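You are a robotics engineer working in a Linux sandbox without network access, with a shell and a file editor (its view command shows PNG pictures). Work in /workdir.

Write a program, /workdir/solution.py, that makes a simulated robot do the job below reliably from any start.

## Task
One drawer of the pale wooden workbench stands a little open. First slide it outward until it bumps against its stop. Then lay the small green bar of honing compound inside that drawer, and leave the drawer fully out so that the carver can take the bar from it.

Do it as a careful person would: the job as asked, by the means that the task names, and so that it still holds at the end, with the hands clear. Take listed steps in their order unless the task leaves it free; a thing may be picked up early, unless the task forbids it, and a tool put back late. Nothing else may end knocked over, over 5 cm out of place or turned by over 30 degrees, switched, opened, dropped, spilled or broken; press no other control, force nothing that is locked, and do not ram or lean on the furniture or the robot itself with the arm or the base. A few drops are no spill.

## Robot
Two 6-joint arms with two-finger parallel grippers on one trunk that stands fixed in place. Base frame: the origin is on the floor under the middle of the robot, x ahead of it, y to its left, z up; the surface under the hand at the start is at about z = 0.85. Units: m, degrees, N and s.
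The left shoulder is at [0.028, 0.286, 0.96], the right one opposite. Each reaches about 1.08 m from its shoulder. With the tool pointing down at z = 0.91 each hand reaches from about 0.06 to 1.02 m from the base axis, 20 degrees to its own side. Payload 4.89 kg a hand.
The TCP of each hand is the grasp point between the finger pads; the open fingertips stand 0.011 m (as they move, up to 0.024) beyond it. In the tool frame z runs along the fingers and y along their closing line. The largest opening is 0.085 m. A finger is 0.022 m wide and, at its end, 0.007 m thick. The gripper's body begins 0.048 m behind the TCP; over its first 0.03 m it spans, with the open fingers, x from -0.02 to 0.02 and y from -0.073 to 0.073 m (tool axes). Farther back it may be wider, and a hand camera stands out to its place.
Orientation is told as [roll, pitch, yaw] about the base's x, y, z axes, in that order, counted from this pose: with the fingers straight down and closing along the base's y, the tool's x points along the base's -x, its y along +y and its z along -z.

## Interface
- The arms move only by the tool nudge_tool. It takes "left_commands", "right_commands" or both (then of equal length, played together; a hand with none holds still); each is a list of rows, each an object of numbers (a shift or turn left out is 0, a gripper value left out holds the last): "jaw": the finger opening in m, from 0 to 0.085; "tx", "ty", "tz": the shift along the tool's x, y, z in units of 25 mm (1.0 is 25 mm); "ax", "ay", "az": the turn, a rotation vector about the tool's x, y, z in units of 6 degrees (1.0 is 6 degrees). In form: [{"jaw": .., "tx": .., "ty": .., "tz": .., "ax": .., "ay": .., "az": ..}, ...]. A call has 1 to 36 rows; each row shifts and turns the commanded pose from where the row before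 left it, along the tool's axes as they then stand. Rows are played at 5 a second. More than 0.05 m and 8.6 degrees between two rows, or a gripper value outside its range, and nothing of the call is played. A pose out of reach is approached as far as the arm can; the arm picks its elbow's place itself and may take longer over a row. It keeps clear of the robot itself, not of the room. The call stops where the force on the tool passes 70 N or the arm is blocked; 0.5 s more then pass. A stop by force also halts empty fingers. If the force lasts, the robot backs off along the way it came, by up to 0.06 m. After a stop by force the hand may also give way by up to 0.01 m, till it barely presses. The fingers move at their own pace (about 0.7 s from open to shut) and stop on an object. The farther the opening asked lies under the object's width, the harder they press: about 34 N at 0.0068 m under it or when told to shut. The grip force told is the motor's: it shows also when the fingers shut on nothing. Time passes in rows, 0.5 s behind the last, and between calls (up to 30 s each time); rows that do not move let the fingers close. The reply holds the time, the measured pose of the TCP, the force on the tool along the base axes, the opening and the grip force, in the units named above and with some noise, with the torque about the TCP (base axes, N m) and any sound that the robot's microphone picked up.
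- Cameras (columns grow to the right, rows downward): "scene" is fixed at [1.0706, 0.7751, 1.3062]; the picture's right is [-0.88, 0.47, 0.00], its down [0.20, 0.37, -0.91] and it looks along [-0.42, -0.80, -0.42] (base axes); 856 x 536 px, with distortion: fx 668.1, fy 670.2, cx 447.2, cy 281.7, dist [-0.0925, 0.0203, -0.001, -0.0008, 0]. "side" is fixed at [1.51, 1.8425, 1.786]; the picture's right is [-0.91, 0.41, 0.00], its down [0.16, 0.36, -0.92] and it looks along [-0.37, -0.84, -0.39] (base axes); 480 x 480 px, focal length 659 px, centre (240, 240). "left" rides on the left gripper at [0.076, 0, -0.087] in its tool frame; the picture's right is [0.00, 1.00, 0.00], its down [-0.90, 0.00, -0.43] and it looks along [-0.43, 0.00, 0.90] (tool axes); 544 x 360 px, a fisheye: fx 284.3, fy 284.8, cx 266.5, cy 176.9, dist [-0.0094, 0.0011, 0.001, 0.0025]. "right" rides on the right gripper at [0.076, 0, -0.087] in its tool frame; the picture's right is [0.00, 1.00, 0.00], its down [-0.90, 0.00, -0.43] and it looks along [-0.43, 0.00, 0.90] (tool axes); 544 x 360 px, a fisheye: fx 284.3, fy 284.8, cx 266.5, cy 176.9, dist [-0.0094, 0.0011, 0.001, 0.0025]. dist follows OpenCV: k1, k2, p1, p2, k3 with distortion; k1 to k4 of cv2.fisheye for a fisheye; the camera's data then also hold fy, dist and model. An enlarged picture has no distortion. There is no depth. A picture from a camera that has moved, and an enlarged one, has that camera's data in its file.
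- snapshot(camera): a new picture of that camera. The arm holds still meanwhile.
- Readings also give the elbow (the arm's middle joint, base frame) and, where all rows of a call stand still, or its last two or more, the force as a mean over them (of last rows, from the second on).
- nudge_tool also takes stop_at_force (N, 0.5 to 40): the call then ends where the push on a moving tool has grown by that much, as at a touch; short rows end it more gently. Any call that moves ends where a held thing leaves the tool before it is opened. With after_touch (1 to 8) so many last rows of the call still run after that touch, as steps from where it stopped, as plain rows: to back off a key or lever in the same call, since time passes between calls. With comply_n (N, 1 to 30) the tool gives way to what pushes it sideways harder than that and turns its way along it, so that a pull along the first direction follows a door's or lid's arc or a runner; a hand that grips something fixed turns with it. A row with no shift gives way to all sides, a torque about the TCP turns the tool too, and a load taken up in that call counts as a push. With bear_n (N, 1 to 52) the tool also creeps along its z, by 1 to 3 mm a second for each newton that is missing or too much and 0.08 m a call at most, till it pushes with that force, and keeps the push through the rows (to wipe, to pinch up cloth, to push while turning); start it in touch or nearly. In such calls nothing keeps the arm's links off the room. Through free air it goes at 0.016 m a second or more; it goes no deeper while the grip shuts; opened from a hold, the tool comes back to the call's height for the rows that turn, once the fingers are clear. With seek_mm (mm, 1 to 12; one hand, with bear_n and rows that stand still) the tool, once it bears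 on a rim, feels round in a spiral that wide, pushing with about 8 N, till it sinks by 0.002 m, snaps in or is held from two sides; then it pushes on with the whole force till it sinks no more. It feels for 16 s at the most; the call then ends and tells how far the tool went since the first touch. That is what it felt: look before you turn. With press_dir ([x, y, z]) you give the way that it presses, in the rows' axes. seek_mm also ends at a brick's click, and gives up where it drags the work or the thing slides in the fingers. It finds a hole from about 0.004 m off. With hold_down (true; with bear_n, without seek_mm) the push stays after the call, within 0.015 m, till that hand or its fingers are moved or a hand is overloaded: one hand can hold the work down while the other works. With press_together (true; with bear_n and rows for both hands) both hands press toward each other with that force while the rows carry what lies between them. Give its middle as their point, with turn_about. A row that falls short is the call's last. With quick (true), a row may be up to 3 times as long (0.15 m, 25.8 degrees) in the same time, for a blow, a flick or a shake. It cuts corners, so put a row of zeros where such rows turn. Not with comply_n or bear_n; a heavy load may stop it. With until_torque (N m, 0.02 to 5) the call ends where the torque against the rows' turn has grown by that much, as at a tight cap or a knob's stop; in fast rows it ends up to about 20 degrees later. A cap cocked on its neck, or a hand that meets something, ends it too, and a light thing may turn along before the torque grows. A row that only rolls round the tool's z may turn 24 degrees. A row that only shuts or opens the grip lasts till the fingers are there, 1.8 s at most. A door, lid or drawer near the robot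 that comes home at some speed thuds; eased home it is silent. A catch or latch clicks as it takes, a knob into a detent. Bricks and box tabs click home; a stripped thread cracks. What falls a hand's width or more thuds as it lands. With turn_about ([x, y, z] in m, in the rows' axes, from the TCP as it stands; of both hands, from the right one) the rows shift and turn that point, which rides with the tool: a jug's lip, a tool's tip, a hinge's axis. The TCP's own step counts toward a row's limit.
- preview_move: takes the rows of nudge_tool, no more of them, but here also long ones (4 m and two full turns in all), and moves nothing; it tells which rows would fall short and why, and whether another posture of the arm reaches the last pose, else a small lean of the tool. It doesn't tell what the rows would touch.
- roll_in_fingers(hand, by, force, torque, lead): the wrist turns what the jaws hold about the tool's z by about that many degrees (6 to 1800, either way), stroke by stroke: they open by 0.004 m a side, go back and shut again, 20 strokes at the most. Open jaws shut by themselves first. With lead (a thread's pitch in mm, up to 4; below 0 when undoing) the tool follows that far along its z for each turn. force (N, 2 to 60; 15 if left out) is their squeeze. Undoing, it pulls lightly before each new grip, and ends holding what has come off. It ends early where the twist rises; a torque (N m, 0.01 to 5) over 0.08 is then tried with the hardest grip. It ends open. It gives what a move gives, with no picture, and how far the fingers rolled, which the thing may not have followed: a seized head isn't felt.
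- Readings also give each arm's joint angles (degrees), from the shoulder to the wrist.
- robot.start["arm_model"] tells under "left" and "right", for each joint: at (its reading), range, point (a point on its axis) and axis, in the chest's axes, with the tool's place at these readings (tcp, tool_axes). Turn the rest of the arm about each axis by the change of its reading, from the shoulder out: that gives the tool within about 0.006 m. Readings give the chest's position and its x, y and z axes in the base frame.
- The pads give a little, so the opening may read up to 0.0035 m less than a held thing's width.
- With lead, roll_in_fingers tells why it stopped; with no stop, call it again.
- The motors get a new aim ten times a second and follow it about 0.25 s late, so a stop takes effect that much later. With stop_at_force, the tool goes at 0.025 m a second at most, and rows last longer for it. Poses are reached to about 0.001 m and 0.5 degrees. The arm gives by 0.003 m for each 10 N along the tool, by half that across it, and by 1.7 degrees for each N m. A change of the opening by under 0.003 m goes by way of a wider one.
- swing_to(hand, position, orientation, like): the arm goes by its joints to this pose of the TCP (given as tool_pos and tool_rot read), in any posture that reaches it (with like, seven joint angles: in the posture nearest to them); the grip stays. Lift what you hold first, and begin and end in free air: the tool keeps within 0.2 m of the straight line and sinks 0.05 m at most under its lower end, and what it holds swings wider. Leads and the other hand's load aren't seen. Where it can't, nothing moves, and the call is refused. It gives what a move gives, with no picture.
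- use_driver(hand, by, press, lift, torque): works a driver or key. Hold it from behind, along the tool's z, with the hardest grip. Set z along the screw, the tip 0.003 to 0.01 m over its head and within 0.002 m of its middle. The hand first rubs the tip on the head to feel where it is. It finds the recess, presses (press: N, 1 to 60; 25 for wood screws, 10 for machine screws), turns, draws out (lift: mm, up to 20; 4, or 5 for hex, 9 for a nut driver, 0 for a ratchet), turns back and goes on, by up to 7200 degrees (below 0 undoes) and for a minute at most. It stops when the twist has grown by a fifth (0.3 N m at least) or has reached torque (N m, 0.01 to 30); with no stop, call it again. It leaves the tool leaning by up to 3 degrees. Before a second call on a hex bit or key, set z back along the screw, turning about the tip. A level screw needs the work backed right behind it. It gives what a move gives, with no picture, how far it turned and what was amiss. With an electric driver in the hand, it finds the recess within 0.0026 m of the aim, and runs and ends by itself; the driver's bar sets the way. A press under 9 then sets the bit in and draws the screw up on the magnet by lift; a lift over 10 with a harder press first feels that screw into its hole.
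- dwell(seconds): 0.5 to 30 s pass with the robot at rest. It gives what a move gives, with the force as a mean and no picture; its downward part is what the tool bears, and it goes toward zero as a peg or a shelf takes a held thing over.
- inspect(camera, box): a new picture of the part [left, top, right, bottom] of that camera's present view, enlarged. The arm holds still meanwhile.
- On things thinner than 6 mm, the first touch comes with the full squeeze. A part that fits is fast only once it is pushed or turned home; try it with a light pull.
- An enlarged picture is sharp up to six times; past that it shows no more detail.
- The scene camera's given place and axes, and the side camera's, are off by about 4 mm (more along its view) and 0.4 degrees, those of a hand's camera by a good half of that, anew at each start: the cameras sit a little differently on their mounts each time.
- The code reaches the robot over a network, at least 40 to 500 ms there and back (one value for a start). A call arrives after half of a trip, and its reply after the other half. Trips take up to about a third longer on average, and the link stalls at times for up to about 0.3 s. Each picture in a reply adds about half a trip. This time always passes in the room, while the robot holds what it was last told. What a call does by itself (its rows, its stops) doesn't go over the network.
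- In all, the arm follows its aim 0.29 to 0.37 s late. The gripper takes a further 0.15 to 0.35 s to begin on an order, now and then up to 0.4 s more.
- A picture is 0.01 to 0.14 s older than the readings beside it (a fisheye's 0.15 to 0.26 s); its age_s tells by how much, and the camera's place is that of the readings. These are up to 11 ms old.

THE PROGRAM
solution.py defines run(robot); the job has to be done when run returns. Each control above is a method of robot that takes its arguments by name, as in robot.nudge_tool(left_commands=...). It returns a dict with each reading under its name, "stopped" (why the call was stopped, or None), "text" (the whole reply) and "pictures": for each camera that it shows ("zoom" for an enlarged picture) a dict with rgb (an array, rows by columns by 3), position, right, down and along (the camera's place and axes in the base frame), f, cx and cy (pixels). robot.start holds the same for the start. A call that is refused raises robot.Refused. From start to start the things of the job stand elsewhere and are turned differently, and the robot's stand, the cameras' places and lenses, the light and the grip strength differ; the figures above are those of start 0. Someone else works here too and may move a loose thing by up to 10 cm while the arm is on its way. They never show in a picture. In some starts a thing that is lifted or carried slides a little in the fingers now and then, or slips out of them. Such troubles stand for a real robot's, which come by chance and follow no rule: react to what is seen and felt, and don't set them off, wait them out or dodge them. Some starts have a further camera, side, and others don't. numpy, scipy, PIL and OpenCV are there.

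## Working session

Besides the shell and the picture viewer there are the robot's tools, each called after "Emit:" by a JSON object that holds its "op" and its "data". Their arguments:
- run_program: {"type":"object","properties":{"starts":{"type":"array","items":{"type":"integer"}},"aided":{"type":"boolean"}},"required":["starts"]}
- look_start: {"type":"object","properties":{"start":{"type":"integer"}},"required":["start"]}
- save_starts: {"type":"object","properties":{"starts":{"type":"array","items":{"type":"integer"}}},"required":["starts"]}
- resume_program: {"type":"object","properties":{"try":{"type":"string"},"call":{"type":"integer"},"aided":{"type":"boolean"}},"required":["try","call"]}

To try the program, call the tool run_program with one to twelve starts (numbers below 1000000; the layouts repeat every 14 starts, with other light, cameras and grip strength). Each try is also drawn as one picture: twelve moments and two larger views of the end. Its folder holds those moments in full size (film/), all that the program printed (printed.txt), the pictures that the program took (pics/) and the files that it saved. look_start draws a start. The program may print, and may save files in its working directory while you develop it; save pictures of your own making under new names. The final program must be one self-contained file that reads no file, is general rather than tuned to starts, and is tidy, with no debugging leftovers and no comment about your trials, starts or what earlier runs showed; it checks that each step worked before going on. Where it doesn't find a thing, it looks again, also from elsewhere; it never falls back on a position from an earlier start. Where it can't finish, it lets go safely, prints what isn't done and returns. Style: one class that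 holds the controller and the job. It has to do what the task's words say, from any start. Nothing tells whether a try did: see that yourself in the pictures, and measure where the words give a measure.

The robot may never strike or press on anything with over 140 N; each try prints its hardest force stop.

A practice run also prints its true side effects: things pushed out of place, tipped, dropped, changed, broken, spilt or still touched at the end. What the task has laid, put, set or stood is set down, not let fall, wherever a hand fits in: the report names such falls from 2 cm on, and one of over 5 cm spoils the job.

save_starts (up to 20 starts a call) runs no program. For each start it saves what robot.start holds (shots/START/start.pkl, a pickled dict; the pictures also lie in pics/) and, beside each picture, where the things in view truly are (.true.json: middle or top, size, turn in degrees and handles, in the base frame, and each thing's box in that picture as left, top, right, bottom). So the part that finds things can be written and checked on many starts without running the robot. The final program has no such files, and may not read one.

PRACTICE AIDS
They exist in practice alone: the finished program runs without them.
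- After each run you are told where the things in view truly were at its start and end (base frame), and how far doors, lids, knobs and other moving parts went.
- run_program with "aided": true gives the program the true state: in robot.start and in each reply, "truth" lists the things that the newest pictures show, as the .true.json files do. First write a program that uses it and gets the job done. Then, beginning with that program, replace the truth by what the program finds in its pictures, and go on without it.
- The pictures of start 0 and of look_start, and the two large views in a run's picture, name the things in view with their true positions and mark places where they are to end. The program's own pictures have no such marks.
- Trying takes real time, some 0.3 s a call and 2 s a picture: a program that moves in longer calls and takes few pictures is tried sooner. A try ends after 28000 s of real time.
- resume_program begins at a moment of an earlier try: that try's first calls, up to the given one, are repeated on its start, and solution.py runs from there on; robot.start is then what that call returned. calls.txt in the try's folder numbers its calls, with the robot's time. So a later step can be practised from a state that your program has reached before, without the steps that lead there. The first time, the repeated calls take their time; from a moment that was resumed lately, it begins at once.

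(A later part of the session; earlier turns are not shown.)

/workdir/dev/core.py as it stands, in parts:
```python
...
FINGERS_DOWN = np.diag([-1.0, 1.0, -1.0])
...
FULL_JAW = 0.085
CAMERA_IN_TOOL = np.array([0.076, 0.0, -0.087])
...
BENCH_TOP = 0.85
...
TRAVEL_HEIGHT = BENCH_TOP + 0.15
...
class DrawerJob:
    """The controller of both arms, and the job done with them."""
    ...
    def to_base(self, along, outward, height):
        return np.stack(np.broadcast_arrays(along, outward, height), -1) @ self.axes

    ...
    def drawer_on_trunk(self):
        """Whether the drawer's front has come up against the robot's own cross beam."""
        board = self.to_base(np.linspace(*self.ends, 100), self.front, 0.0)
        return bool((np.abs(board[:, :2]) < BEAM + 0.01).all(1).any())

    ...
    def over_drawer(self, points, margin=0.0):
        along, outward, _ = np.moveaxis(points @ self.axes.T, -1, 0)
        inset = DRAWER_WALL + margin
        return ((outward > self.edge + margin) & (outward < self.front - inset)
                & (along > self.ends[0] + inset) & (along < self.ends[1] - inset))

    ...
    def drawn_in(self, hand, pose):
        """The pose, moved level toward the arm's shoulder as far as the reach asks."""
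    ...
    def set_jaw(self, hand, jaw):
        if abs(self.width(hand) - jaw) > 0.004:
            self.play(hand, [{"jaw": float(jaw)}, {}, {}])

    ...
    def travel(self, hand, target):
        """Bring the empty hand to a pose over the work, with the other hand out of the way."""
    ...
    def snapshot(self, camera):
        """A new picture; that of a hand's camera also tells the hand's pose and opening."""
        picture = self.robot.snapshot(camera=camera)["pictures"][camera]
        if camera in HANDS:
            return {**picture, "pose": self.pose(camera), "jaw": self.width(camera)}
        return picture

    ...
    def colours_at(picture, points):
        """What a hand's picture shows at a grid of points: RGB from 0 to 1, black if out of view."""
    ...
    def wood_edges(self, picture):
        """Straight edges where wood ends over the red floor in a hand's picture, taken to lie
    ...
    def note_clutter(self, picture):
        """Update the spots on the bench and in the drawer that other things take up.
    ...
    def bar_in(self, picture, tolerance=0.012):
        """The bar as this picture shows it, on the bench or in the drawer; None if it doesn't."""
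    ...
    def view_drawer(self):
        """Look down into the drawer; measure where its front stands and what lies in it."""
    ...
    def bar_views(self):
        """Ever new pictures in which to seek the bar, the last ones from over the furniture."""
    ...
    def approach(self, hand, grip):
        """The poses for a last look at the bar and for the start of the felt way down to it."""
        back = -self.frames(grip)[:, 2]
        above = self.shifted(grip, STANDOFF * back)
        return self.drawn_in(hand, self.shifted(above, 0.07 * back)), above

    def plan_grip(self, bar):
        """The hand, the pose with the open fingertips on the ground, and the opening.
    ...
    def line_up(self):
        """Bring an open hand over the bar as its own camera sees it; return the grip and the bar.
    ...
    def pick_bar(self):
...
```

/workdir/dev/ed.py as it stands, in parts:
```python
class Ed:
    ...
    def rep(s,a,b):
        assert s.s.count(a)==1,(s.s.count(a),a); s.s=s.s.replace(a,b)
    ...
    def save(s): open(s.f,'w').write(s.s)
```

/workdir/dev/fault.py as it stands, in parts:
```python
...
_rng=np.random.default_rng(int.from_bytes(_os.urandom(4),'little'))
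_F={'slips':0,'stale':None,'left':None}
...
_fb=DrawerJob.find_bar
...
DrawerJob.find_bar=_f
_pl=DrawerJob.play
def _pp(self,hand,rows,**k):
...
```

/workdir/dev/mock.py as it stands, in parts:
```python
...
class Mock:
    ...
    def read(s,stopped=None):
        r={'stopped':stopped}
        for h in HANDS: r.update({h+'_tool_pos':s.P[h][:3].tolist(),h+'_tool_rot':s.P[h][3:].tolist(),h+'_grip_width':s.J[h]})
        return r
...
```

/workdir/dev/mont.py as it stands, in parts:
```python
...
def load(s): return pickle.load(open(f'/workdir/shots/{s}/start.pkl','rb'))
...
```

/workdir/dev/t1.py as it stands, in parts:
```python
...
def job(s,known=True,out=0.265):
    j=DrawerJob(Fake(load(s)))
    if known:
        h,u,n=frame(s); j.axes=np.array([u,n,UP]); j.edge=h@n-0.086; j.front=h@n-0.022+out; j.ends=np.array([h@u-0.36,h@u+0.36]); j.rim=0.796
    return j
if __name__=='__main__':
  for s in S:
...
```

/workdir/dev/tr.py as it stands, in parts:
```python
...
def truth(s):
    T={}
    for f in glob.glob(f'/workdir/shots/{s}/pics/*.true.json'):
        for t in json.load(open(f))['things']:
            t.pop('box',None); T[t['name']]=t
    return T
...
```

```bash
cd /workdir; ls runs/018_start199/pics; cat runs/018_start199/calls.txt | cut -c1-160 | head -40; cat runs/018_start199/pics/009_left.json 2>/dev/null | head -c 900; for d in runs/009_start101 runs/012_start17 runs/013_start3; do echo; echo $d; grep -E "front_in|gap_edge" $d/log.txt | cut -c1-200; done
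```

```text
000_left.json
000_left.png
000_right.json
000_right.png
000_scene.json
000_scene.png
000_side.json
000_side.png
001_left.json
001_left.png
002_right.json
002_right.png
008_left.json
008_left.png
011_left.json
011_left.png
029_left.json
029_left.png
030_scene.json
030_scene.png
031_left.json
031_left.png
032_right.json
032_right.png
033_side.json
033_side.png
037_left.json
037_left.png
041_left.json
041_left.png
050_left.json
050_left.png
061_left.json
061_left.png
1 0.1 s snapshot
2 0.3 s snapshot
3 2.4 s nudge_tool
4 4.2 s nudge_tool
5 8.8 s nudge_tool
6 12.3 s nudge_tool
7 12.4 s snapshot
8 14.3 s nudge_tool
9 14.4 s snapshot
10 17.3 s nudge_tool
11 19.6 s nudge_tool
12 21.4 s nudge_tool
13 24.4 s nudge_tool
14 25.6 s nudge_tool
15 27.1 s nudge_tool
16 29.9 s nudge_tool
17 37.8 s nudge_tool
18 39.0 s nudge_tool
19 40.5 s nudge_tool
20 42.3 s nudge_tool
21 44.1 s nudge_tool
22 46.1 s nudge_tool
23 46.2 s snapshot
24 47.1 s snapshot
25 47.4 s snapshot
26 47.6 s snapshot
27 47.9 s snapshot
28 52.4 s nudge_tool
29 54.6 s nudge_tool
30 54.7 s snapshot
31 56.8 s nudge_tool
32 59.4 s nudge_tool
33 59.5 s snapshot
34 63.5 s nudge_tool
35 64.9 s nudge_tool
36 66.9 s nudge_tool
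37 68.7 s nudge_tool
38 70.1 s nudge_tool
39 73.7 s nudge_tool
40 73.9 s snapshot

runs/009_start101
front_in (pic, 0.1500) -> ([-0.7078, 0.7064, 0.0], [[0.275, 0.2559, 0.8], [0.7735, 0.7554, 0.8]]) cpu 0.6
front_in (pic, 0.1500) -> ([-0.708, 0.7062, 0.0], [[0.277, 0.2574, 0.8], [0.7734, 0.755, 0.8]]) cpu 0.7
gap_edge (pic) -> -0.0773 cpu 0.0
front_in (pic, 0.4000) -> ([-0.7079, 0.7063, 0.0], [[0.1663, 0.3636, 0.7955], [0.6688, 0.8671, 0.7955]]) cpu 0.8
front_in (pic, 0.4000) -> ([-0.7081, 0.7061, 0.0], [[0.1656, 0.3632, 0.7955], [0.6679, 0.8669, 0.7955]]) cpu 0.8

runs/012_start17
front_in (pic, 0.1500) -> ([-0.708, 0.7062, 0.0], [[0.2713, 0.2528, 0.8], [0.7777, 0.7604, 0.8]]) cpu 0.5
front_in (pic, 0.1500) -> ([-0.7094, 0.7048, 0.0], [[0.2713, 0.2519, 0.8], [0.7767, 0.7605, 0.8]]) cpu 0.4
gap_edge (pic) -> -0.0780 cpu 0.0
front_in (pic, 0.4000) -> ([-0.7089, 0.7053, 0.0], [[0.1596, 0.3573, 0.7951], [0.6723, 0.8726, 0.7951]]) cpu 0.4
front_in (pic, 0.4000) -> ([-0.7102, 0.704, 0.0], [[0.1603, 0.3569, 0.7951], [0.672, 0.8732, 0.7951]]) cpu 0.4

runs/013_start3
front_in (pic, 0.2500) -> ([-0.709, 0.7053, 0.0], [[0.2756, 0.2533, 0.8], [0.7733, 0.7536, 0.8]]) cpu 0.4
front_in (pic, 0.2500) -> ([-0.708, 0.7062, 0.0], [[0.2755, 0.2534, 0.8], [0.7739, 0.753, 0.8]]) cpu 0.5
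gap_edge (pic) -> -0.0792 cpu 0.0
front_in (pic, 0.4000) -> ([-0.7095, 0.7047, 0.0], [[0.1668, 0.3599, 0.7958], [0.6681, 0.8646, 0.7958]]) cpu 0.5
front_in (pic, 0.4000) -> ([-0.7091, 0.7052, 0.0], [[0.166, 0.3597, 0.7958], [0.6687, 0.865, 0.7958]]) cpu 0.5
```

View /workdir/runs/018_start199/film.png

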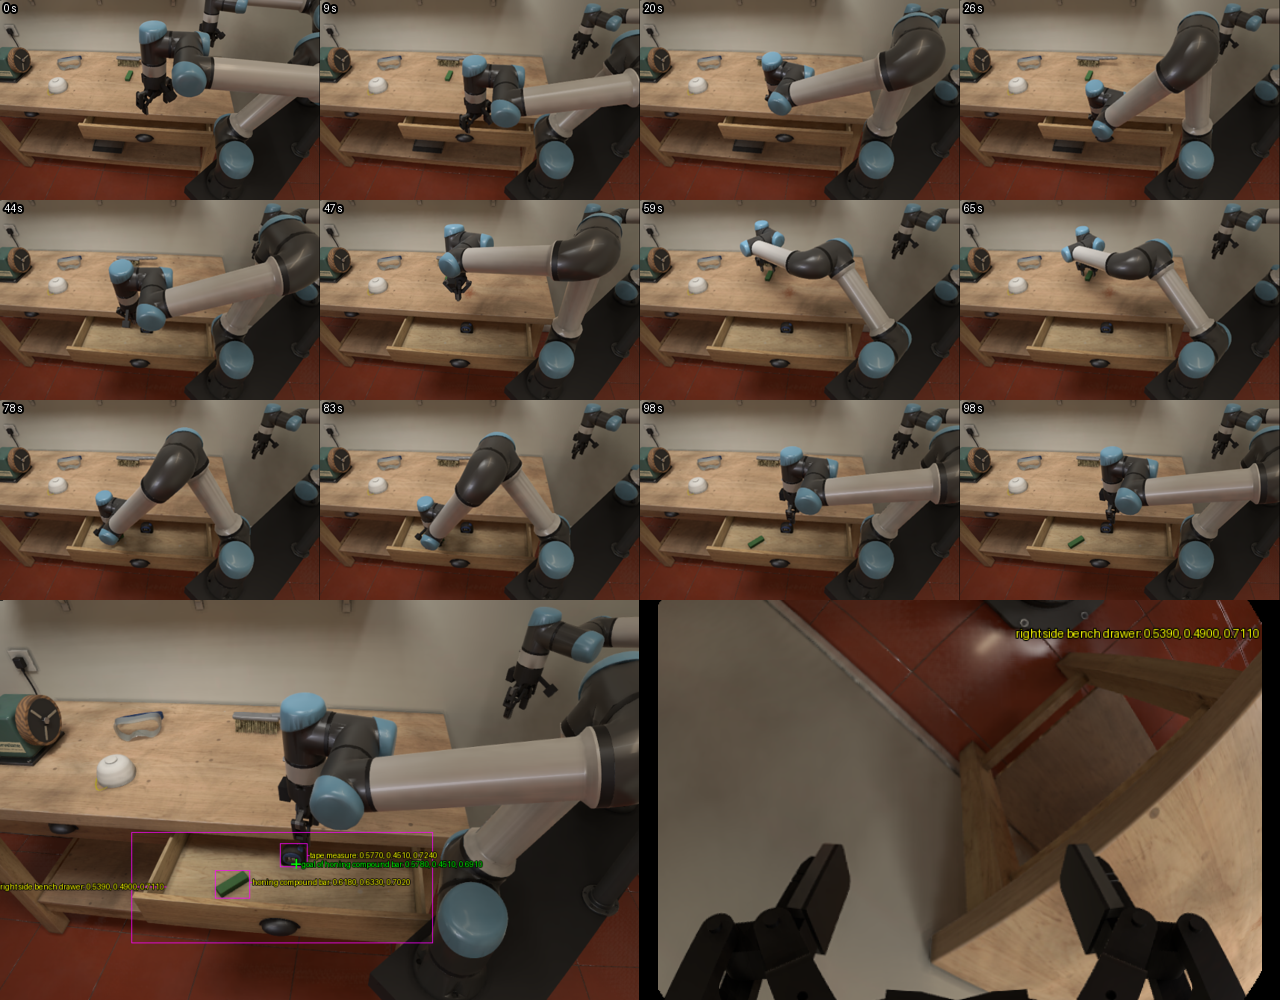

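```bash
cd /workdir/dev; cat > x4.py <<'EOF'
import json,sys; sys.path.insert(0,'.')
from t1 import *
j=job(3,False)
for n in ('008','011','029','061'):
    d=json.load(open(f'../runs/018_start199/pics/{n}_left.json'))
    if n=='008': print(d.keys())
    p={k:(np.array(v) if isinstance(v,list) else v) for k,v in d.items()}
    p['rgb']=cv2.imread(f'../runs/018_start199/pics/{n}_left.png')[...,::-1].copy()
    if 'f' not in p: print(d); break
    al=p['along']; z=-0.43*0
    R=np.array([p['right'],p['down'],p['along']]).T@np.array([[0,1,0],[-.9015,0,-.4327],[-.4327,0,.9015]])
    pose=np.r_[p['position']-R@CAMERA_IN_TOOL,Rotation.from_matrix(R@FINGERS_DOWN).as_euler('xyz',degrees=True)]
    p['pose']=pose; p['jaw']=0.085 if n<'02' else 0.0; j.rim=0.8 if n<'02' else 0.7955
    o,e=j.wood_edges(p)[0]; print(n,o.round(3),e.round(4).tolist(),np.linalg.norm(e[1]-e[0]).round(3))
EOF
python x4.py
```

```text
dict_keys(['position', 'right', 'down', 'along', 'f', 'cx', 'cy', 'fy', 'dist', 'model', 'age_s'])
008 [-0.71   0.704  0.   ] [[0.2825, 0.2554, 0.8], [0.7776, 0.7543, 0.8]] 0.703
011 [-0.709  0.705  0.   ] [[0.2836, 0.2567, 0.8], [0.7772, 0.7531, 0.8]] 0.7
029 [-0.71   0.704  0.   ] [[0.1736, 0.3627, 0.7955], [0.6725, 0.8658, 0.7955]] 0.709
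061 [-0.711  0.704  0.   ] [[0.1736, 0.3629, 0.7955], [0.6722, 0.8664, 0.7955]] 0.709
```

```bash
cd /workdir/dev; sed -i 's/< BEAM + 0.01).all(1)/< BEAM + 0.03).all(1)/' core.py; grep -n "BEAM" core.py; cd ..; cp dev/core.py solution.py; md5sum solution.py
```

```text
25:BEAM = np.array([0.16, 0.55])  # how far the trunk's cross beam stands out, ahead and to each side
116:        return bool((np.abs(board[:, :2]) < BEAM + 0.03).all(1).any())
164fc34c7140a7289d7ba9f3bb28c54b  solution.py
```

Emit:
{"op": "run_program", "data": {"starts": [210,211,212,213,214,215,216,217,218,219,220,221]}}

```text
start 210: the program ran to its end; ended at 126 s after 56 calls; force stops 0; side effects: none; picture: runs/019_start210/film.png
truly, at the start (base frame, m): right side bench drawer middle [0.727, -0.188, 0.711], slid to 0.12 (shut 0.0, open 0.385); honing compound bar middle [0.903, -0.231, 0.861], turned -173.0 degrees
truly, at the end (base frame, m): right side bench drawer middle [0.728, 0.077, 0.711], slid to 0.385 (shut 0.0, open 0.385); honing compound bar middle [0.521, 0.089, 0.702], turned -180.0 degrees; right side bench drawer inside top [0.728, 0.023, 0.691], turned 180.0 degrees
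truly, parts that move: right side bench drawer slides from 0 (shut) to 385 (open) mm: 120 at the start, 120 to 385 on the way, 385 at the end
The drawer came up against its stop, 0.326 m out from the bench.
Trouble: the bar lies where no hand can grip it.
Done: the drawer is fully out and the bar lies in it.

start 211: the program ran to its end; ended at 152 s after 51 calls; force stops 0; side effects: none; picture: runs/019_start211/film.png
truly, at the start (base frame, m): right side bench drawer middle [0.677, -0.238, 0.711], slid to 0.12 (shut 0.0, open 0.385); honing compound bar middle [0.962, -0.401, 0.861], turned 94.0 degrees; right side bench drawer inside top [0.677, -0.292, 0.691], turned 180.0 degrees; tape measure middle [0.677, -0.292, 0.724], turned 180.0 degrees; hand brush middle [0.8, -0.58, 0.889], turned -2.0 degrees
truly, at the end (base frame, m): right side bench drawer middle [0.678, 0.027, 0.711], slid to 0.385 (shut 0.0, open 0.385); honing compound bar middle [0.522, 0.043, 0.702], turned 0.0 degrees; right side bench drawer inside top [0.677, -0.027, 0.691], turned 180.0 degrees
truly, parts that move: right side bench drawer slides from 0 (shut) to 385 (open) mm: 120 at the start, 120 to 385 on the way, 385 at the end
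The drawer came up against its stop, 0.324 m out from the bench.
Done: the drawer is fully out and the bar lies in it.

start 212: the program ran to its end; ended at 122 s after 51 calls; force stops 0; side effects: none; picture: runs/019_start212/film.png
truly, at the start (base frame, m): right side bench drawer middle [0.777, -0.188, 0.711], slid to 0.12 (shut 0.0, open 0.385); honing compound bar middle [1.019, -0.39, 0.861], turned -166.0 degrees; right side bench drawer inside top [0.777, -0.242, 0.691], turned 180.0 degrees; tape measure middle [0.777, -0.242, 0.724], turned 180.0 degrees; hand brush middle [0.9, -0.53, 0.889], turned -2.0 degrees
truly, at the end (base frame, m): right side bench drawer middle [0.778, 0.077, 0.711], slid to 0.385 (shut 0.0, open 0.385); honing compound bar middle [0.627, 0.088, 0.702], turned -180.0 degrees; right side bench drawer inside top [0.778, 0.023, 0.691], turned 180.0 degrees
truly, parts that move: right side bench drawer slides from 0 (shut) to 385 (open) mm: 120 at the start, 120 to 385 on the way, 385 at the end
The drawer came up against its stop, 0.326 m out from the bench.
Done: the drawer is fully out and the bar lies in it.

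start 213: the program ran to its end; ended at 109 s after 46 calls; force stops 0; side effects: none; picture: runs/019_start213/film.png
truly, at the start (base frame, m): right side bench drawer middle [0.647, 0.382, 0.711], slid to 0.12 (shut 0.0, open 0.385); honing compound bar middle [0.897, 0.345, 0.861], turned 132.0 degrees; right side bench drawer inside top [0.686, 0.343, 0.691], turned -135.0 degrees
truly, at the end (base frame, m): right side bench drawer middle [0.539, 0.49, 0.711], slid to 0.2726 (shut 0.0, open 0.385); honing compound bar middle [0.608, 0.626, 0.702], turned 90.0 degrees; right side bench drawer inside top [0.578, 0.451, 0.691], turned -135.0 degrees; tape measure middle [0.577, 0.451, 0.724], turned -135.0 degrees
truly, parts that move: right side bench drawer slides from 0 (shut) to 385 (open) mm: 120 at the start, 120 to 272.8 on the way, 272.6 at the end
The drawer came up against the robot's trunk, 0.217 m out from the bench.
Not done: the robot's trunk keeps the drawer from its stop.

start 214: the program ran to its end; ended at 123 s after 49 calls; force stops 0; side effects: none; picture: runs/019_start214/film.png
truly, at the start (base frame, m): right side bench drawer middle [0.777, -0.188, 0.711], slid to 0.12 (shut 0.0, open 0.385); honing compound bar middle [0.921, -0.173, 0.861], turned 20.0 degrees; right side bench drawer inside top [0.777, -0.242, 0.691], turned 180.0 degrees; tape measure middle [0.777, -0.242, 0.724], turned 180.0 degrees; hand brush middle [0.9, -0.53, 0.889], turned -2.0 degrees
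truly, at the end (base frame, m): right side bench drawer middle [0.778, 0.077, 0.711], slid to 0.385 (shut 0.0, open 0.385); honing compound bar middle [0.593, 0.091, 0.702], turned 0.0 degrees; right side bench drawer inside top [0.778, 0.023, 0.691], turned 180.0 degrees
truly, parts that move: right side bench drawer slides from 0 (shut) to 385 (open) mm: 120 at the start, 120 to 385 on the way, 385 at the end
The drawer came up against its stop, 0.327 m out from the bench.
Done: the drawer is fully out and the bar lies in it.

start 215: the program ran to its end; ended at 144 s after 49 calls; force stops 0; side effects: none; picture: runs/019_start215/film.png
truly, at the start (base frame, m): right side bench drawer middle [0.678, -0.187, 0.711], slid to 0.12 (shut 0.0, open 0.385); honing compound bar middle [0.911, -0.343, 0.861], turned 110.0 degrees; right side bench drawer inside top [0.678, -0.242, 0.691], turned -180.0 degrees
truly, at the end (base frame, m): right side bench drawer middle [0.678, 0.078, 0.711], slid to 0.385 (shut 0.0, open 0.385); honing compound bar middle [0.501, 0.088, 0.702], turned -180.0 degrees; right side bench drawer inside top [0.678, 0.023, 0.691], turned -180.0 degrees
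truly, parts that move: right side bench drawer slides from 0 (shut) to 385 (open) mm: 120 at the start, 120 to 385 on the way, 385 at the end
The drawer came up against its stop, 0.328 m out from the bench.
Done: the drawer is fully out and the bar lies in it.

start 216: the program ran to its end; ended at 132 s after 51 calls; force stops 0; side effects: none; picture: runs/019_start216/film.png
truly, at the start (base frame, m): right side bench drawer middle [0.777, -0.188, 0.711], slid to 0.12 (shut 0.0, open 0.385); honing compound bar middle [0.957, -0.269, 0.861], turned -49.0 degrees
truly, at the end (base frame, m): right side bench drawer middle [0.778, 0.077, 0.711], slid to 0.385 (shut 0.0, open 0.385); honing compound bar middle [0.597, 0.089, 0.702], turned 1.0 degrees; right side bench drawer inside top [0.778, 0.023, 0.691], turned 180.0 degrees
truly, parts that move: right side bench drawer slides from 0 (shut) to 385 (open) mm: 120 at the start, 120 to 385 on the way, 385 at the end
The drawer came up against its stop, 0.328 m out from the bench.
Done: the drawer is fully out and the bar lies in it.

start 217: the program ran to its end; ended at 147 s after 69 calls; force stops 0; side effects: none; picture: runs/019_start217/film.png
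truly, at the start (base frame, m): right side bench drawer middle [0.727, -0.138, 0.711], slid to 0.12 (shut 0.0, open 0.385); honing compound bar middle [1.032, -0.167, 0.861], turned -13.0 degrees; right side bench drawer inside top [0.727, -0.192, 0.691], turned 180.0 degrees; tape measure middle [0.727, -0.192, 0.724], turned 180.0 degrees; hand brush middle [0.85, -0.48, 0.889], turned -2.0 degrees
truly, at the end (base frame, m): right side bench drawer middle [0.728, 0.127, 0.711], slid to 0.385 (shut 0.0, open 0.385); honing compound bar middle [0.546, 0.128, 0.702], turned 0.0 degrees; right side bench drawer inside top [0.728, 0.073, 0.691], turned 180.0 degrees
truly, parts that move: right side bench drawer slides from 0 (shut) to 385 (open) mm: 120 at the start, 120 to 385 on the way, 385 at the end
The drawer came up against its stop, 0.314 m out from the bench.
Done: the drawer is fully out and the bar lies in it.

start 218: the program ran to its end; ended at 147 s after 52 calls; force stops 0; side effects: none; picture: runs/019_start218/film.png
truly, at the start (base frame, m): right side bench drawer middle [0.677, -0.188, 0.711], slid to 0.12 (shut 0.0, open 0.385); honing compound bar middle [0.839, -0.383, 0.861], turned -55.0 degrees; right side bench drawer inside top [0.677, -0.242, 0.691], turned 180.0 degrees; tape measure middle [0.677, -0.242, 0.724], turned 180.0 degrees
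truly, at the end (base frame, m): right side bench drawer middle [0.678, 0.077, 0.711], slid to 0.385 (shut 0.0, open 0.385); honing compound bar middle [0.495, 0.088, 0.702], turned 1.0 degrees; right side bench drawer inside top [0.678, 0.023, 0.691], turned 180.0 degrees
truly, parts that move: right side bench drawer slides from 0 (shut) to 385 (open) mm: 120 at the start, 120 to 385 on the way, 385 at the end
The drawer came up against its stop, 0.325 m out from the bench.
Done: the drawer is fully out and the bar lies in it.

start 219: the program ran to its end; ended at 123 s after 50 calls; force stops 0; side effects: none; picture: runs/019_start219/film.png
truly, at the start (base frame, m): right side bench drawer middle [0.678, -0.187, 0.711], slid to 0.12 (shut 0.0, open 0.385); honing compound bar middle [0.931, -0.172, 0.861], turned 155.0 degrees; right side bench drawer inside top [0.678, -0.242, 0.691], turned -180.0 degrees; tape measure middle [0.678, -0.242, 0.724], turned -180.0 degrees
truly, at the end (base frame, m): right side bench drawer middle [0.678, 0.078, 0.711], slid to 0.385 (shut 0.0, open 0.385); honing compound bar middle [0.516, 0.09, 0.702], turned -180.0 degrees; right side bench drawer inside top [0.678, 0.023, 0.691], turned -180.0 degrees
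truly, parts that move: right side bench drawer slides from 0 (shut) to 385 (open) mm: 120 at the start, 120 to 385 on the way, 385 at the end
The drawer came up against its stop, 0.325 m out from the bench.
Done: the drawer is fully out and the bar lies in it.

start 220: the program ran to its end; ended at 135 s after 52 calls; force stops 0; side effects: none; picture: runs/019_start220/film.png
truly, at the start (base frame, m): right side bench drawer middle [0.678, -0.237, 0.711], slid to 0.12 (shut 0.0, open 0.385); honing compound bar middle [0.937, -0.328, 0.861], turned -96.0 degrees; tape measure middle [0.678, -0.292, 0.724], turned -180.0 degrees
truly, at the end (base frame, m): right side bench drawer middle [0.678, 0.028, 0.711], slid to 0.385 (shut 0.0, open 0.385); honing compound bar middle [0.525, 0.039, 0.702], turned 180.0 degrees; right side bench drawer inside top [0.678, -0.027, 0.691], turned -180.0 degrees
truly, parts that move: right side bench drawer slides from 0 (shut) to 385 (open) mm: 120 at the start, 120 to 385 on the way, 385 at the end
The drawer came up against its stop, 0.324 m out from the bench.
Done: the drawer is fully out and the bar lies in it.

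start 221: the program ran to its end; ended at 131 s after 53 calls; force stops 0; side effects: none; picture: runs/019_start221/film.png
truly, at the start (base frame, m): right side bench drawer middle [0.727, -0.188, 0.711], slid to 0.12 (shut 0.0, open 0.385); honing compound bar middle [1.032, -0.387, 0.861], turned -38.0 degrees; right side bench drawer inside top [0.727, -0.242, 0.691], turned 180.0 degrees
truly, at the end (base frame, m): right side bench drawer middle [0.728, 0.077, 0.711], slid to 0.385 (shut 0.0, open 0.385); honing compound bar middle [0.549, 0.09, 0.702], turned -45.0 degrees; right side bench drawer inside top [0.728, 0.023, 0.691], turned 180.0 degrees
truly, parts that move: right side bench drawer slides from 0 (shut) to 385 (open) mm: 120 at the start, 120 to 385 on the way, 385 at the end
The drawer came up against its stop, 0.330 m out from the bench.
Done: the drawer is fully out and the bar lies in it.
```

```bash
cd /workdir/dev; ls ../runs/019_start210/pics | grep png | tr '\n' ' '; cat ../runs/019_start210/calls.txt | sed -n 18,45p | tr '\n' ';'
cat > x5.py <<'EOF'
import json,sys,glob,os; sys.path.insert(0,'.')
from t1 import *
def loadpic(f,jaw):
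    d=json.load(open(f[:-4]+'.json'))
    p={k:(np.array(v) if isinstance(v,list) else v) for k,v in d.items()}
    p['rgb']=cv2.imread(f)[...,::-1].copy()
    R=np.array([p['right'],p['down'],p['along']]).T@np.array([[0,1,0],[-.9015,0,-.4327],[-.4327,0,.9015]])
    p['pose']=np.r_[p['position']-R@CAMERA_IN_TOOL,Rotation.from_matrix(R@FINGERS_DOWN).as_euler('xyz',degrees=True)]; p['jaw']=jaw
    return p
if __name__=='__main__':
    run=sys.argv[1]; j=job(int(run.split('start')[1])%14); ims=[]
    for f in sorted(glob.glob(f'../runs/{run}/pics/*_[lrs]*.png')):
        n=os.path.basename(f)
        if n<'020': continue
        if 'scene' in n or 'side' in n:
            d=json.load(open(f[:-4]+'.json')); p={k:(np.array(v) if isinstance(v,list) else v) for k,v in d.items()}; p['rgb']=cv2.imread(f)[...,::-1].copy()
            print(n,j.bar_in(p)); im=cv2.resize(p['rgb'][...,::-1],(424,380))
        else:
            p=loadpic(f,0.085); j.clutter=np.zeros((0,3)); j.note_clutter(p); print(n,p['pose'].round(3),j.bar_in(p),len(j.clutter))
            a,o=np.meshgrid(np.arange(-0.36,0.7,0.0025)+np.mean(j.ends),np.arange(-0.62,0.33,0.0025)+j.edge)
            im=(255*j.colours_at(p,j.to_base(a,o,np.where(o<j.edge,0.85,j.drawer_floor)))).astype(np.uint8)[...,::-1].copy()
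            for c in j.clutter: cv2.circle(im,(int((c[0]-a[0,0])/0.0025),int((c[1]-o[0,0])/0.0025)),1,(255,0,255),-1)
            im=cv2.resize(im,(424,380))
        cv2.putText(im,n,(3,14),0,.45,(255,255,255)); ims.append(im)
    while len(ims)%3: ims.append(0*ims[0])
    cv2.imwrite('a.png',np.vstack([np.hstack(ims[i:i+3]) for i in range(0,len(ims),3)]))
EOF
echo; python x5.py 019_start210
```

```text
000_left.png 000_right.png 000_scene.png 000_side.png 001_left.png 002_right.png 008_right.png 011_right.png 013_right.png 035_left.png 036_scene.png 038_scene.png 042_right.png 045_right.png 048_right.png 057_right.png 071_left.png 18 35.4 s nudge_tool;19 38.1 s nudge_tool;20 45.5 s nudge_tool;21 50.9 s nudge_tool;22 52.1 s nudge_tool;23 53.4 s nudge_tool;24 55.0 s nudge_tool;25 56.7 s nudge_tool;26 58.6 s nudge_tool;27 58.7 s snapshot;28 59.5 s snapshot;29 61.5 s dwell;30 61.6 s snapshot;31 68.1 s nudge_tool;32 72.6 s nudge_tool;33 72.7 s snapshot;34 74.2 s nudge_tool;35 74.3 s snapshot;36 76.2 s nudge_tool;37 78.3 s nudge_tool;38 78.4 s snapshot;39 82.2 s nudge_tool;40 83.5 s nudge_tool;41 85.3 s nudge_tool;42 87.0 s nudge_tool;43 88.1 s nudge_tool;44 93.0 s nudge_tool;45 93.0 s snapshot;
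035_left.png [  0.73    0.096   1.029   0.198  12.316 -89.999] None 60
036_scene.png {'foot': array([ 1.42366476, -0.59127645,  0.85      ]), 'heading': np.float64(50.30884951781373), 'misfit': np.float64(0.0038503359304271185)}
038_scene.png {'foot': array([ 0.87189229, -0.25026135,  0.85      ]), 'heading': np.float64(16.34679756515879), 'misfit': np.float64(0.004305921822752091)}
042_right.png [ 0.872 -0.249  1.    -0.05   0.142 16.248] {'foot': array([ 0.90423835, -0.23159186,  0.85      ]), 'heading': np.float64(6.799779953040278), 'misfit': np.float64(0.001959350229446384)} 110
045_right.png [ 0.905 -0.23   0.978  0.298  0.236  6.985] {'foot': array([ 0.90355318, -0.2321812 ,  0.85      ]), 'heading': np.float64(7.305117949489927), 'misfit': np.float64(0.0013846680321270915)} 43
048_right.png [ 0.904 -0.232  0.906 -0.109 -0.18   7.019] {'foot': array([ 0.90321181, -0.23226715,  0.85      ]), 'heading': np.float64(7.4500515859565635), 'misfit': np.float64(0.0013997652002059537)} 0
057_right.png [ 0.521 -0.143  0.911  0.155  0.192  0.123] {'foot': array([ 0.5344334, -0.1455713,  0.85     ]), 'heading': np.float64(180.5084424404339), 'misfit': np.float64(0.008900659457845832)} 0
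071_left.png [  0.729   0.095   1.03   -0.147  12.196 -90.094] {'foot': array([0.52163871, 0.08810061, 0.691     ]), 'heading': np.float64(-0.7519736196851929), 'misfit': np.float64(0.0029133798211344823)} 63
```

View /workdir/dev/a.png

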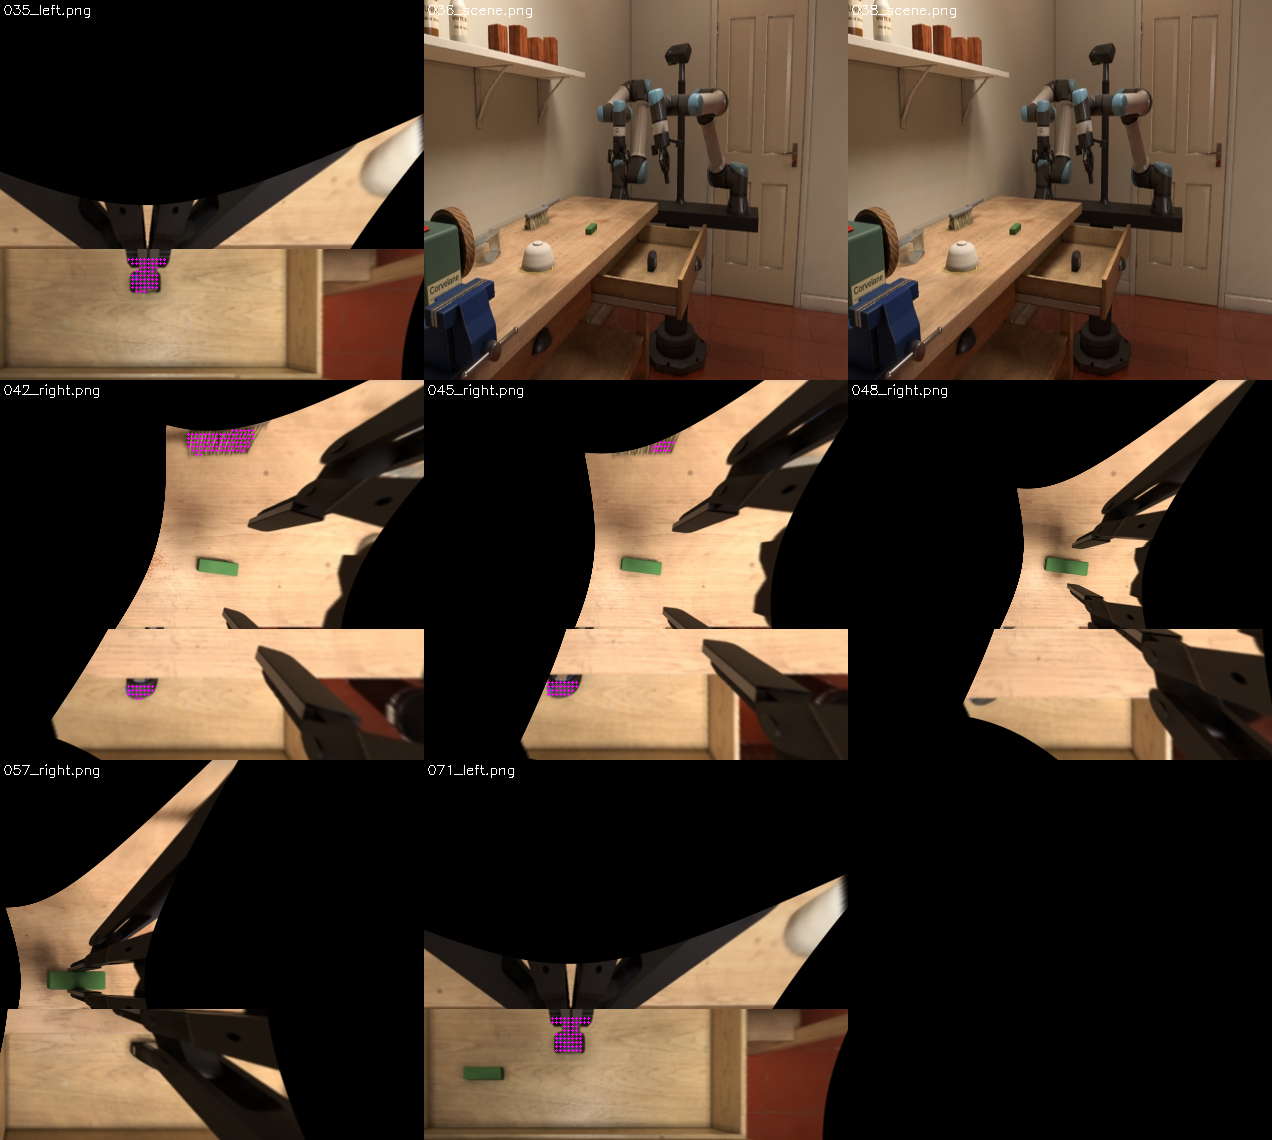

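```bash
cd /workdir/dev; cp core.py core_v1.py; cat > e9.py <<'EOF'
from ed import Ed
e=Ed()
e.rep('''    def bar_in(self, picture, tolerance=0.012):
        """The bar as this picture shows it, on the bench or in the drawer; None if it doesn't."""
''','''    def bars_in(self, picture):
        """All in this picture that could be the bar, on the bench or in the drawer, likeliest first."""
''')
e.rep('''        fits = []
        for outline in sorted''','''        bars = []
        for outline in sorted''')
e.rep('''                continue
            for level, inside in ((BENCH_TOP, self.over_bench), (self.drawer_floor, self.over_drawer)):
                place =''','''                continue
            fits = []
            for level, inside in ((BENCH_TOP, self.over_bench), (self.drawer_floor, self.over_drawer)):
                place =''')
e.rep('''        return min((fit for fit in fits if fit["misfit"] < tolerance),
                   key=lambda fit: fit["misfit"], default=None)
''','''            bars += sorted(fits, key=itemgetter("misfit"))[:1]
        return sorted((bar for bar in bars if bar["misfit"] < 0.012), key=itemgetter("misfit"))

    def bar_in(self, picture):
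        return next(iter(self.bars_in(picture)), None)
''')
e.rep('''import itertools

''','''import itertools
from operator import itemgetter

''')
e.rep("sorted(edges, key=lambda item: item[:2])","sorted(edges, key=itemgetter(0, 1))")
e.rep('''    def find_bar(self):
        for picture in self.bar_views():
            bar = self.bar_in(picture)
            if bar is not None:
                return bar
        raise RuntimeError("the green bar was not found")

''','')
e.rep('''        """The hand, the pose with the open fingertips on the ground, and the opening.
''','''        """The hand, the pose with the open fingertips on the ground, and the opening; or None.
''')
e.rep('''        raise RuntimeError("the bar lies where no hand can grip it")
''','''        return None
''')
s=e.s if hasattr(e,'s') else None
a=s.index('    def line_up(self):'); b=s.index('    def pick_bar(self):')
e.s=s[:a]+'''    def line_up(self, bar):
        """Bring an open hand over the bar; return the grip and the bar as that hand's camera
        sees it, or None if the bar isn't there or can't be gripped.

        The first look is with an upright hand, to take in what a leaning one would have behind it.
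        """
        plan = self.plan_grip(bar)
        if plan is None:
            return None
        hand, grip, _ = plan
        view = self.drawn_in(hand, np.r_[grip[:2], TRAVEL_HEIGHT, 0.0, 0.0, grip[5]])
        for _ in range(6):
            self.travel(hand, view)
            self.set_jaw(hand, FULL_JAW)
            looker, picture = hand, self.snapshot(hand)
            self.note_clutter(picture)
            bar = self.bar_in(picture)
            plan = bar and self.plan_grip(bar)
            if plan is None:
                break
            hand, grip, jaw = plan
            view = self.approach(hand, grip)[0]
            change = np.abs(view - self.pose(hand))
            if hand == looker and change[:3].max() < 0.03 and change[3:].max() < 20:
                return hand, grip, jaw, bar
        return None

    def find_bar(self):
        """Follow up whatever looks like the bar, view by view, until a hand stands over it."""
        self.clutter = self.clutter[self.clutter[:, 2] < BENCH_TOP - 0.02]
        for picture in self.bar_views():
            for bar in self.bars_in(picture):
                found = self.line_up(bar)
                if found is not None:
                    return found
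        raise RuntimeError("the green bar was not found where a hand can grip it")

'''+s[b:]
e.rep('''        hand, grip, jaw, bar = self.line_up()
        hover, above = self.approach(hand, grip)
''','''        hand, grip, jaw, bar = self.find_bar()
        above = self.approach(hand, grip)[1]
''')
e.rep('''        bar = self.bar_in(self.view_drawer()) or self.find_bar()
        self.laid = bool(self.over_drawer(bar["foot"]))
''','''        pictures = itertools.chain([self.view_drawer()], self.bar_views())
        self.laid = any(self.over_drawer(bar["foot"]) for picture in pictures for bar in self.bars_in(picture))
''')
e.save()
EOF
cat ed.py; python e9.py; diff core_v1.py core.py; grep -n "find_bar\|bar_in\|line_up" mock.py fault*.py dbg.py
```

```text
class Ed:
    def __init__(s,f='/workdir/dev/core.py'): s.f=f; s.s=open(f).read()
    def rep(s,a,b):
        assert s.s.count(a)==1,(s.s.count(a),a); s.s=s.s.replace(a,b)
    def between(s,a,b,new):
        i=s.s.index(a); j=s.s.index(b,i); s.s=s.s[:i]+new+s.s[j:]
    def save(s): open(s.f,'w').write(s.s)
6a7
> from operator import itemgetter
486,487c487,488
<     def bar_in(self, picture, tolerance=0.012):
<         """The bar as this picture shows it, on the bench or in the drawer; None if it doesn't."""
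---
>     def bars_in(self, picture):
>         """All in this picture that could be the bar, on the bench or in the drawer, likeliest first."""
491c492
<         fits = []
---
>         bars = []
496a498
>             fits = []
501,502c503,507
<         return min((fit for fit in fits if fit["misfit"] < tolerance),
<                    key=lambda fit: fit["misfit"], default=None)
---
>             bars += sorted(fits, key=itemgetter("misfit"))[:1]
>         return sorted((bar for bar in bars if bar["misfit"] < 0.012), key=itemgetter("misfit"))
> 
>     def bar_in(self, picture):
>         return next(iter(self.bars_in(picture)), None)
515c520
<             if any(self.examine_edge(*edge) for _, _, edge in sorted(edges, key=lambda item: item[:2])):
---
>             if any(self.examine_edge(*edge) for _, _, edge in sorted(edges, key=itemgetter(0, 1))):
641,647d645
<     def find_bar(self):
<         for picture in self.bar_views():
<             bar = self.bar_in(picture)
<             if bar is not None:
<                 return bar
<         raise RuntimeError("the green bar was not found")
< 
655c653
<         """The hand, the pose with the open fingertips on the ground, and the opening.
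---
>         """The hand, the pose with the open fingertips on the ground, and the opening; or None.
680c678
<         raise RuntimeError("the bar lies where no hand can grip it")
---
>         return None
682,683c680,682
<     def line_up(self):
<         """Bring an open hand over the bar as its own camera sees it; return the grip and the bar.
---
>     def line_up(self, bar):
>         """Bring an open hand over the bar; return the grip and the bar as that hand's camera
>         sees it, or None if the bar isn't there or can't be gripped.
687,689c686,689
<         self.clutter = self.clutter[self.clutter[:, 2] < BENCH_TOP - 0.02]
<         bar = self.find_bar()
<         hand, grip, jaw = self.plan_grip(bar)
---
>         plan = self.plan_grip(bar)
>         if plan is None:
>             return None
>         hand, grip, _ = plan
696,698c696,700
<             seen = self.bar_in(picture)
<             bar = seen or self.find_bar()
<             hand, grip, jaw = self.plan_grip(bar)
---
>             bar = self.bar_in(picture)
>             plan = bar and self.plan_grip(bar)
>             if plan is None:
>                 break
>             hand, grip, jaw = plan
701c703
<             if seen and hand == looker and change[:3].max() < 0.03 and change[3:].max() < 20:
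---
>             if hand == looker and change[:3].max() < 0.03 and change[3:].max() < 20:
703c705,715
<         raise RuntimeError("the hand could not be lined up with the bar")
---
>         return None
> 
>     def find_bar(self):
>         """Follow up whatever looks like the bar, view by view, until a hand stands over it."""
>         self.clutter = self.clutter[self.clutter[:, 2] < BENCH_TOP - 0.02]
>         for picture in self.bar_views():
>             for bar in self.bars_in(picture):
>                 found = self.line_up(bar)
>                 if found is not None:
>                     return found
>         raise RuntimeError("the green bar was not found where a hand can grip it")
706,707c718,719
<         hand, grip, jaw, bar = self.line_up()
<         hover, above = self.approach(hand, grip)
---
>         hand, grip, jaw, bar = self.find_bar()
>         above = self.approach(hand, grip)[1]
834,835c846,847
<         bar = self.bar_in(self.view_drawer()) or self.find_bar()
<         self.laid = bool(self.over_drawer(bar["foot"]))
---
>         pictures = itertools.chain([self.view_drawer()], self.bar_views())
>         self.laid = any(self.over_drawer(bar["foot"]) for picture in pictures for bar in self.bars_in(picture))
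fault.py:30:_fb=DrawerJob.find_bar
fault.py:34:DrawerJob.find_bar=_f
fault2.py:19:        f=self.bar_in
fault2.py:22:        self.bar_in=g
fault3.py:30:_fb=DrawerJob.find_bar
fault3.py:34:DrawerJob.find_bar=_f
dbg.py:17:for _n in ['front_in','gap_edge','bar_in','plan_grip','plan_carry','hook_place','examine_edge']: _wrap(_n)
```

```bash
cd /workdir/dev; cat > x6.py <<'EOF'
import json,sys,glob,os; sys.path.insert(0,'.')
from t1 import *
J={l:job(l) for l in range(14)}; T={l:truth(l)['honing compound bar']['centre'] for l in range(14)}
n=miss=0; done=set()
for f in sorted(glob.glob('../runs/*/pics/000_s*.png')+glob.glob('../shots/*/pics/000_s*.png')):
    s=int(f.split('/')[2].split('start')[-1]); key=(s,os.path.basename(f))
    if key in done: continue
    done.add(key)
    d=json.load(open(f[:-4]+'.json')); p={k:(np.array(v) if isinstance(v,list) else v) for k,v in d.items()}; p['rgb']=cv2.imread(f)[...,::-1].copy()
    B=J[s%14].bars_in(p); n+=1
    err=[np.linalg.norm(b['foot'][:2]-T[s%14][:2]) for b in B]
    if not B or min(err)>0.08: miss+=1
    if any(e>0.08 for e in err): print(key,[(b['foot'].round(2).tolist(),round(b['misfit'],4),'FALSE' if e>0.08 else 'true') for b,e in zip(B,err)])
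print(n,'pictures; bar not seen in',miss)
EOF
time python x6.py
```

```text
(7, '000_side.png') [([1.02, -0.17, 0.85], np.float64(0.0048), 'true'), ([1.4, -0.62, 0.85], np.float64(0.0059), 'FALSE')]
(210, '000_scene.png') [([0.87, -0.25, 0.85], np.float64(0.0043), 'true'), ([1.34, -0.68, 0.85], np.float64(0.0088), 'FALSE')]
206 pictures; bar not seen in 1
real	0m18.691s
user	0m15.071s
sys	0m3.561s
```

```bash
cd /workdir/dev; time OMP_NUM_THREADS=1 timeout 560 python mock.py 90,135,180,225 4 2>&1 | tail -30
```

```text
90 0 c=[ 0.73 -0.11] OK  calls 39 gap 0.22 [] []
90 1 c=[ 0.81 -0.28] OK  calls 43 gap 0.22 [] []
90 2 c=[ 0.82 -0.16] OK  calls 40 gap 0.24 [] []
90 3 c=[ 0.8  -0.23] OK  calls 60 gap 0.25 [] []
135 0 c=[0.73 0.05] OK  calls 38 gap 0.20 [] []
135 1 c=[ 0.79 -0.38] OK  calls 42 gap 0.41 [] []
135 2 c=[0.73 0.01] OK  calls 57 gap 0.14 [] []
135 3 c=[ 0.8  -0.33] OK  calls 56 gap 0.21 [] []
180 0 c=[0.72 0.29] OK  calls 40 gap 0.12 [] []
180 1 c=[ 0.63 -0.34] OK  calls 39 gap 0.07 [] []
180 2 c=[ 0.68 -0.38] OK  calls 39 gap 0.12 [] []
180 3 c=[0.54 0.29] OK  calls 41 gap 0.06 [] []
225 0 c=[0.78 0.08] OK  calls 40 gap 0.27 [] []
225 1 c=[0.83 0.17] OK  calls 42 gap 0.24 [] []
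225 2 c=[0.76 0.22] OK  calls 41 gap 0.16 [] []
225 3 c=[0.79 0.24] OK  calls 40 gap 0.38 [] []
real	1m57.533s
user	3m30.641s
sys	0m15.140s
```

```bash
cd /workdir/dev; python - <<'EOF'
for f in ('fault.py','fault3.py'):
    s=open(f).read()
    a=s.index('_fb=DrawerJob.find_bar'); b=s.index('_pl=DrawerJob.play')
    s=s[:a]+'''_fb=DrawerJob.bars_in
def _f(self,p):
    b,_F['stale']=_F['stale'],None
    return [b] if b else _fb(self,p)
DrawerJob.bars_in=_f
'''+s[b:]
    open(f,'w').write(s)
EOF
sed -i 's/^MOVE,SLIPS=.*/MOVE,SLIPS=_rng.random()<0.5,0/' fault.py
cat > fault4.py <<'EOF'
_bi=DrawerJob.bars_in; _blind=_rng.random()<0.5
def _decoy(self,p):
    real=_bi(self,p)
    if 'pose' in p: return real
    mk=lambda a,o:{'foot':self.to_base(a,o,BENCH_TOP),'heading':30.0,'misfit':0.001}
    print('TEST decoys, blind',_blind)
    return [mk(self.ends[1]+0.33,self.edge-0.5),mk(self.ends[0]+0.12,self.edge-0.2)]+([] if _blind else real)
DrawerJob.bars_in=_decoy
EOF
cat core.py dbg.py fault.py fault4.py > ../solution.py; python -c "import ast;ast.parse(open('../solution.py').read())"; echo ok
```

```text
ok
```

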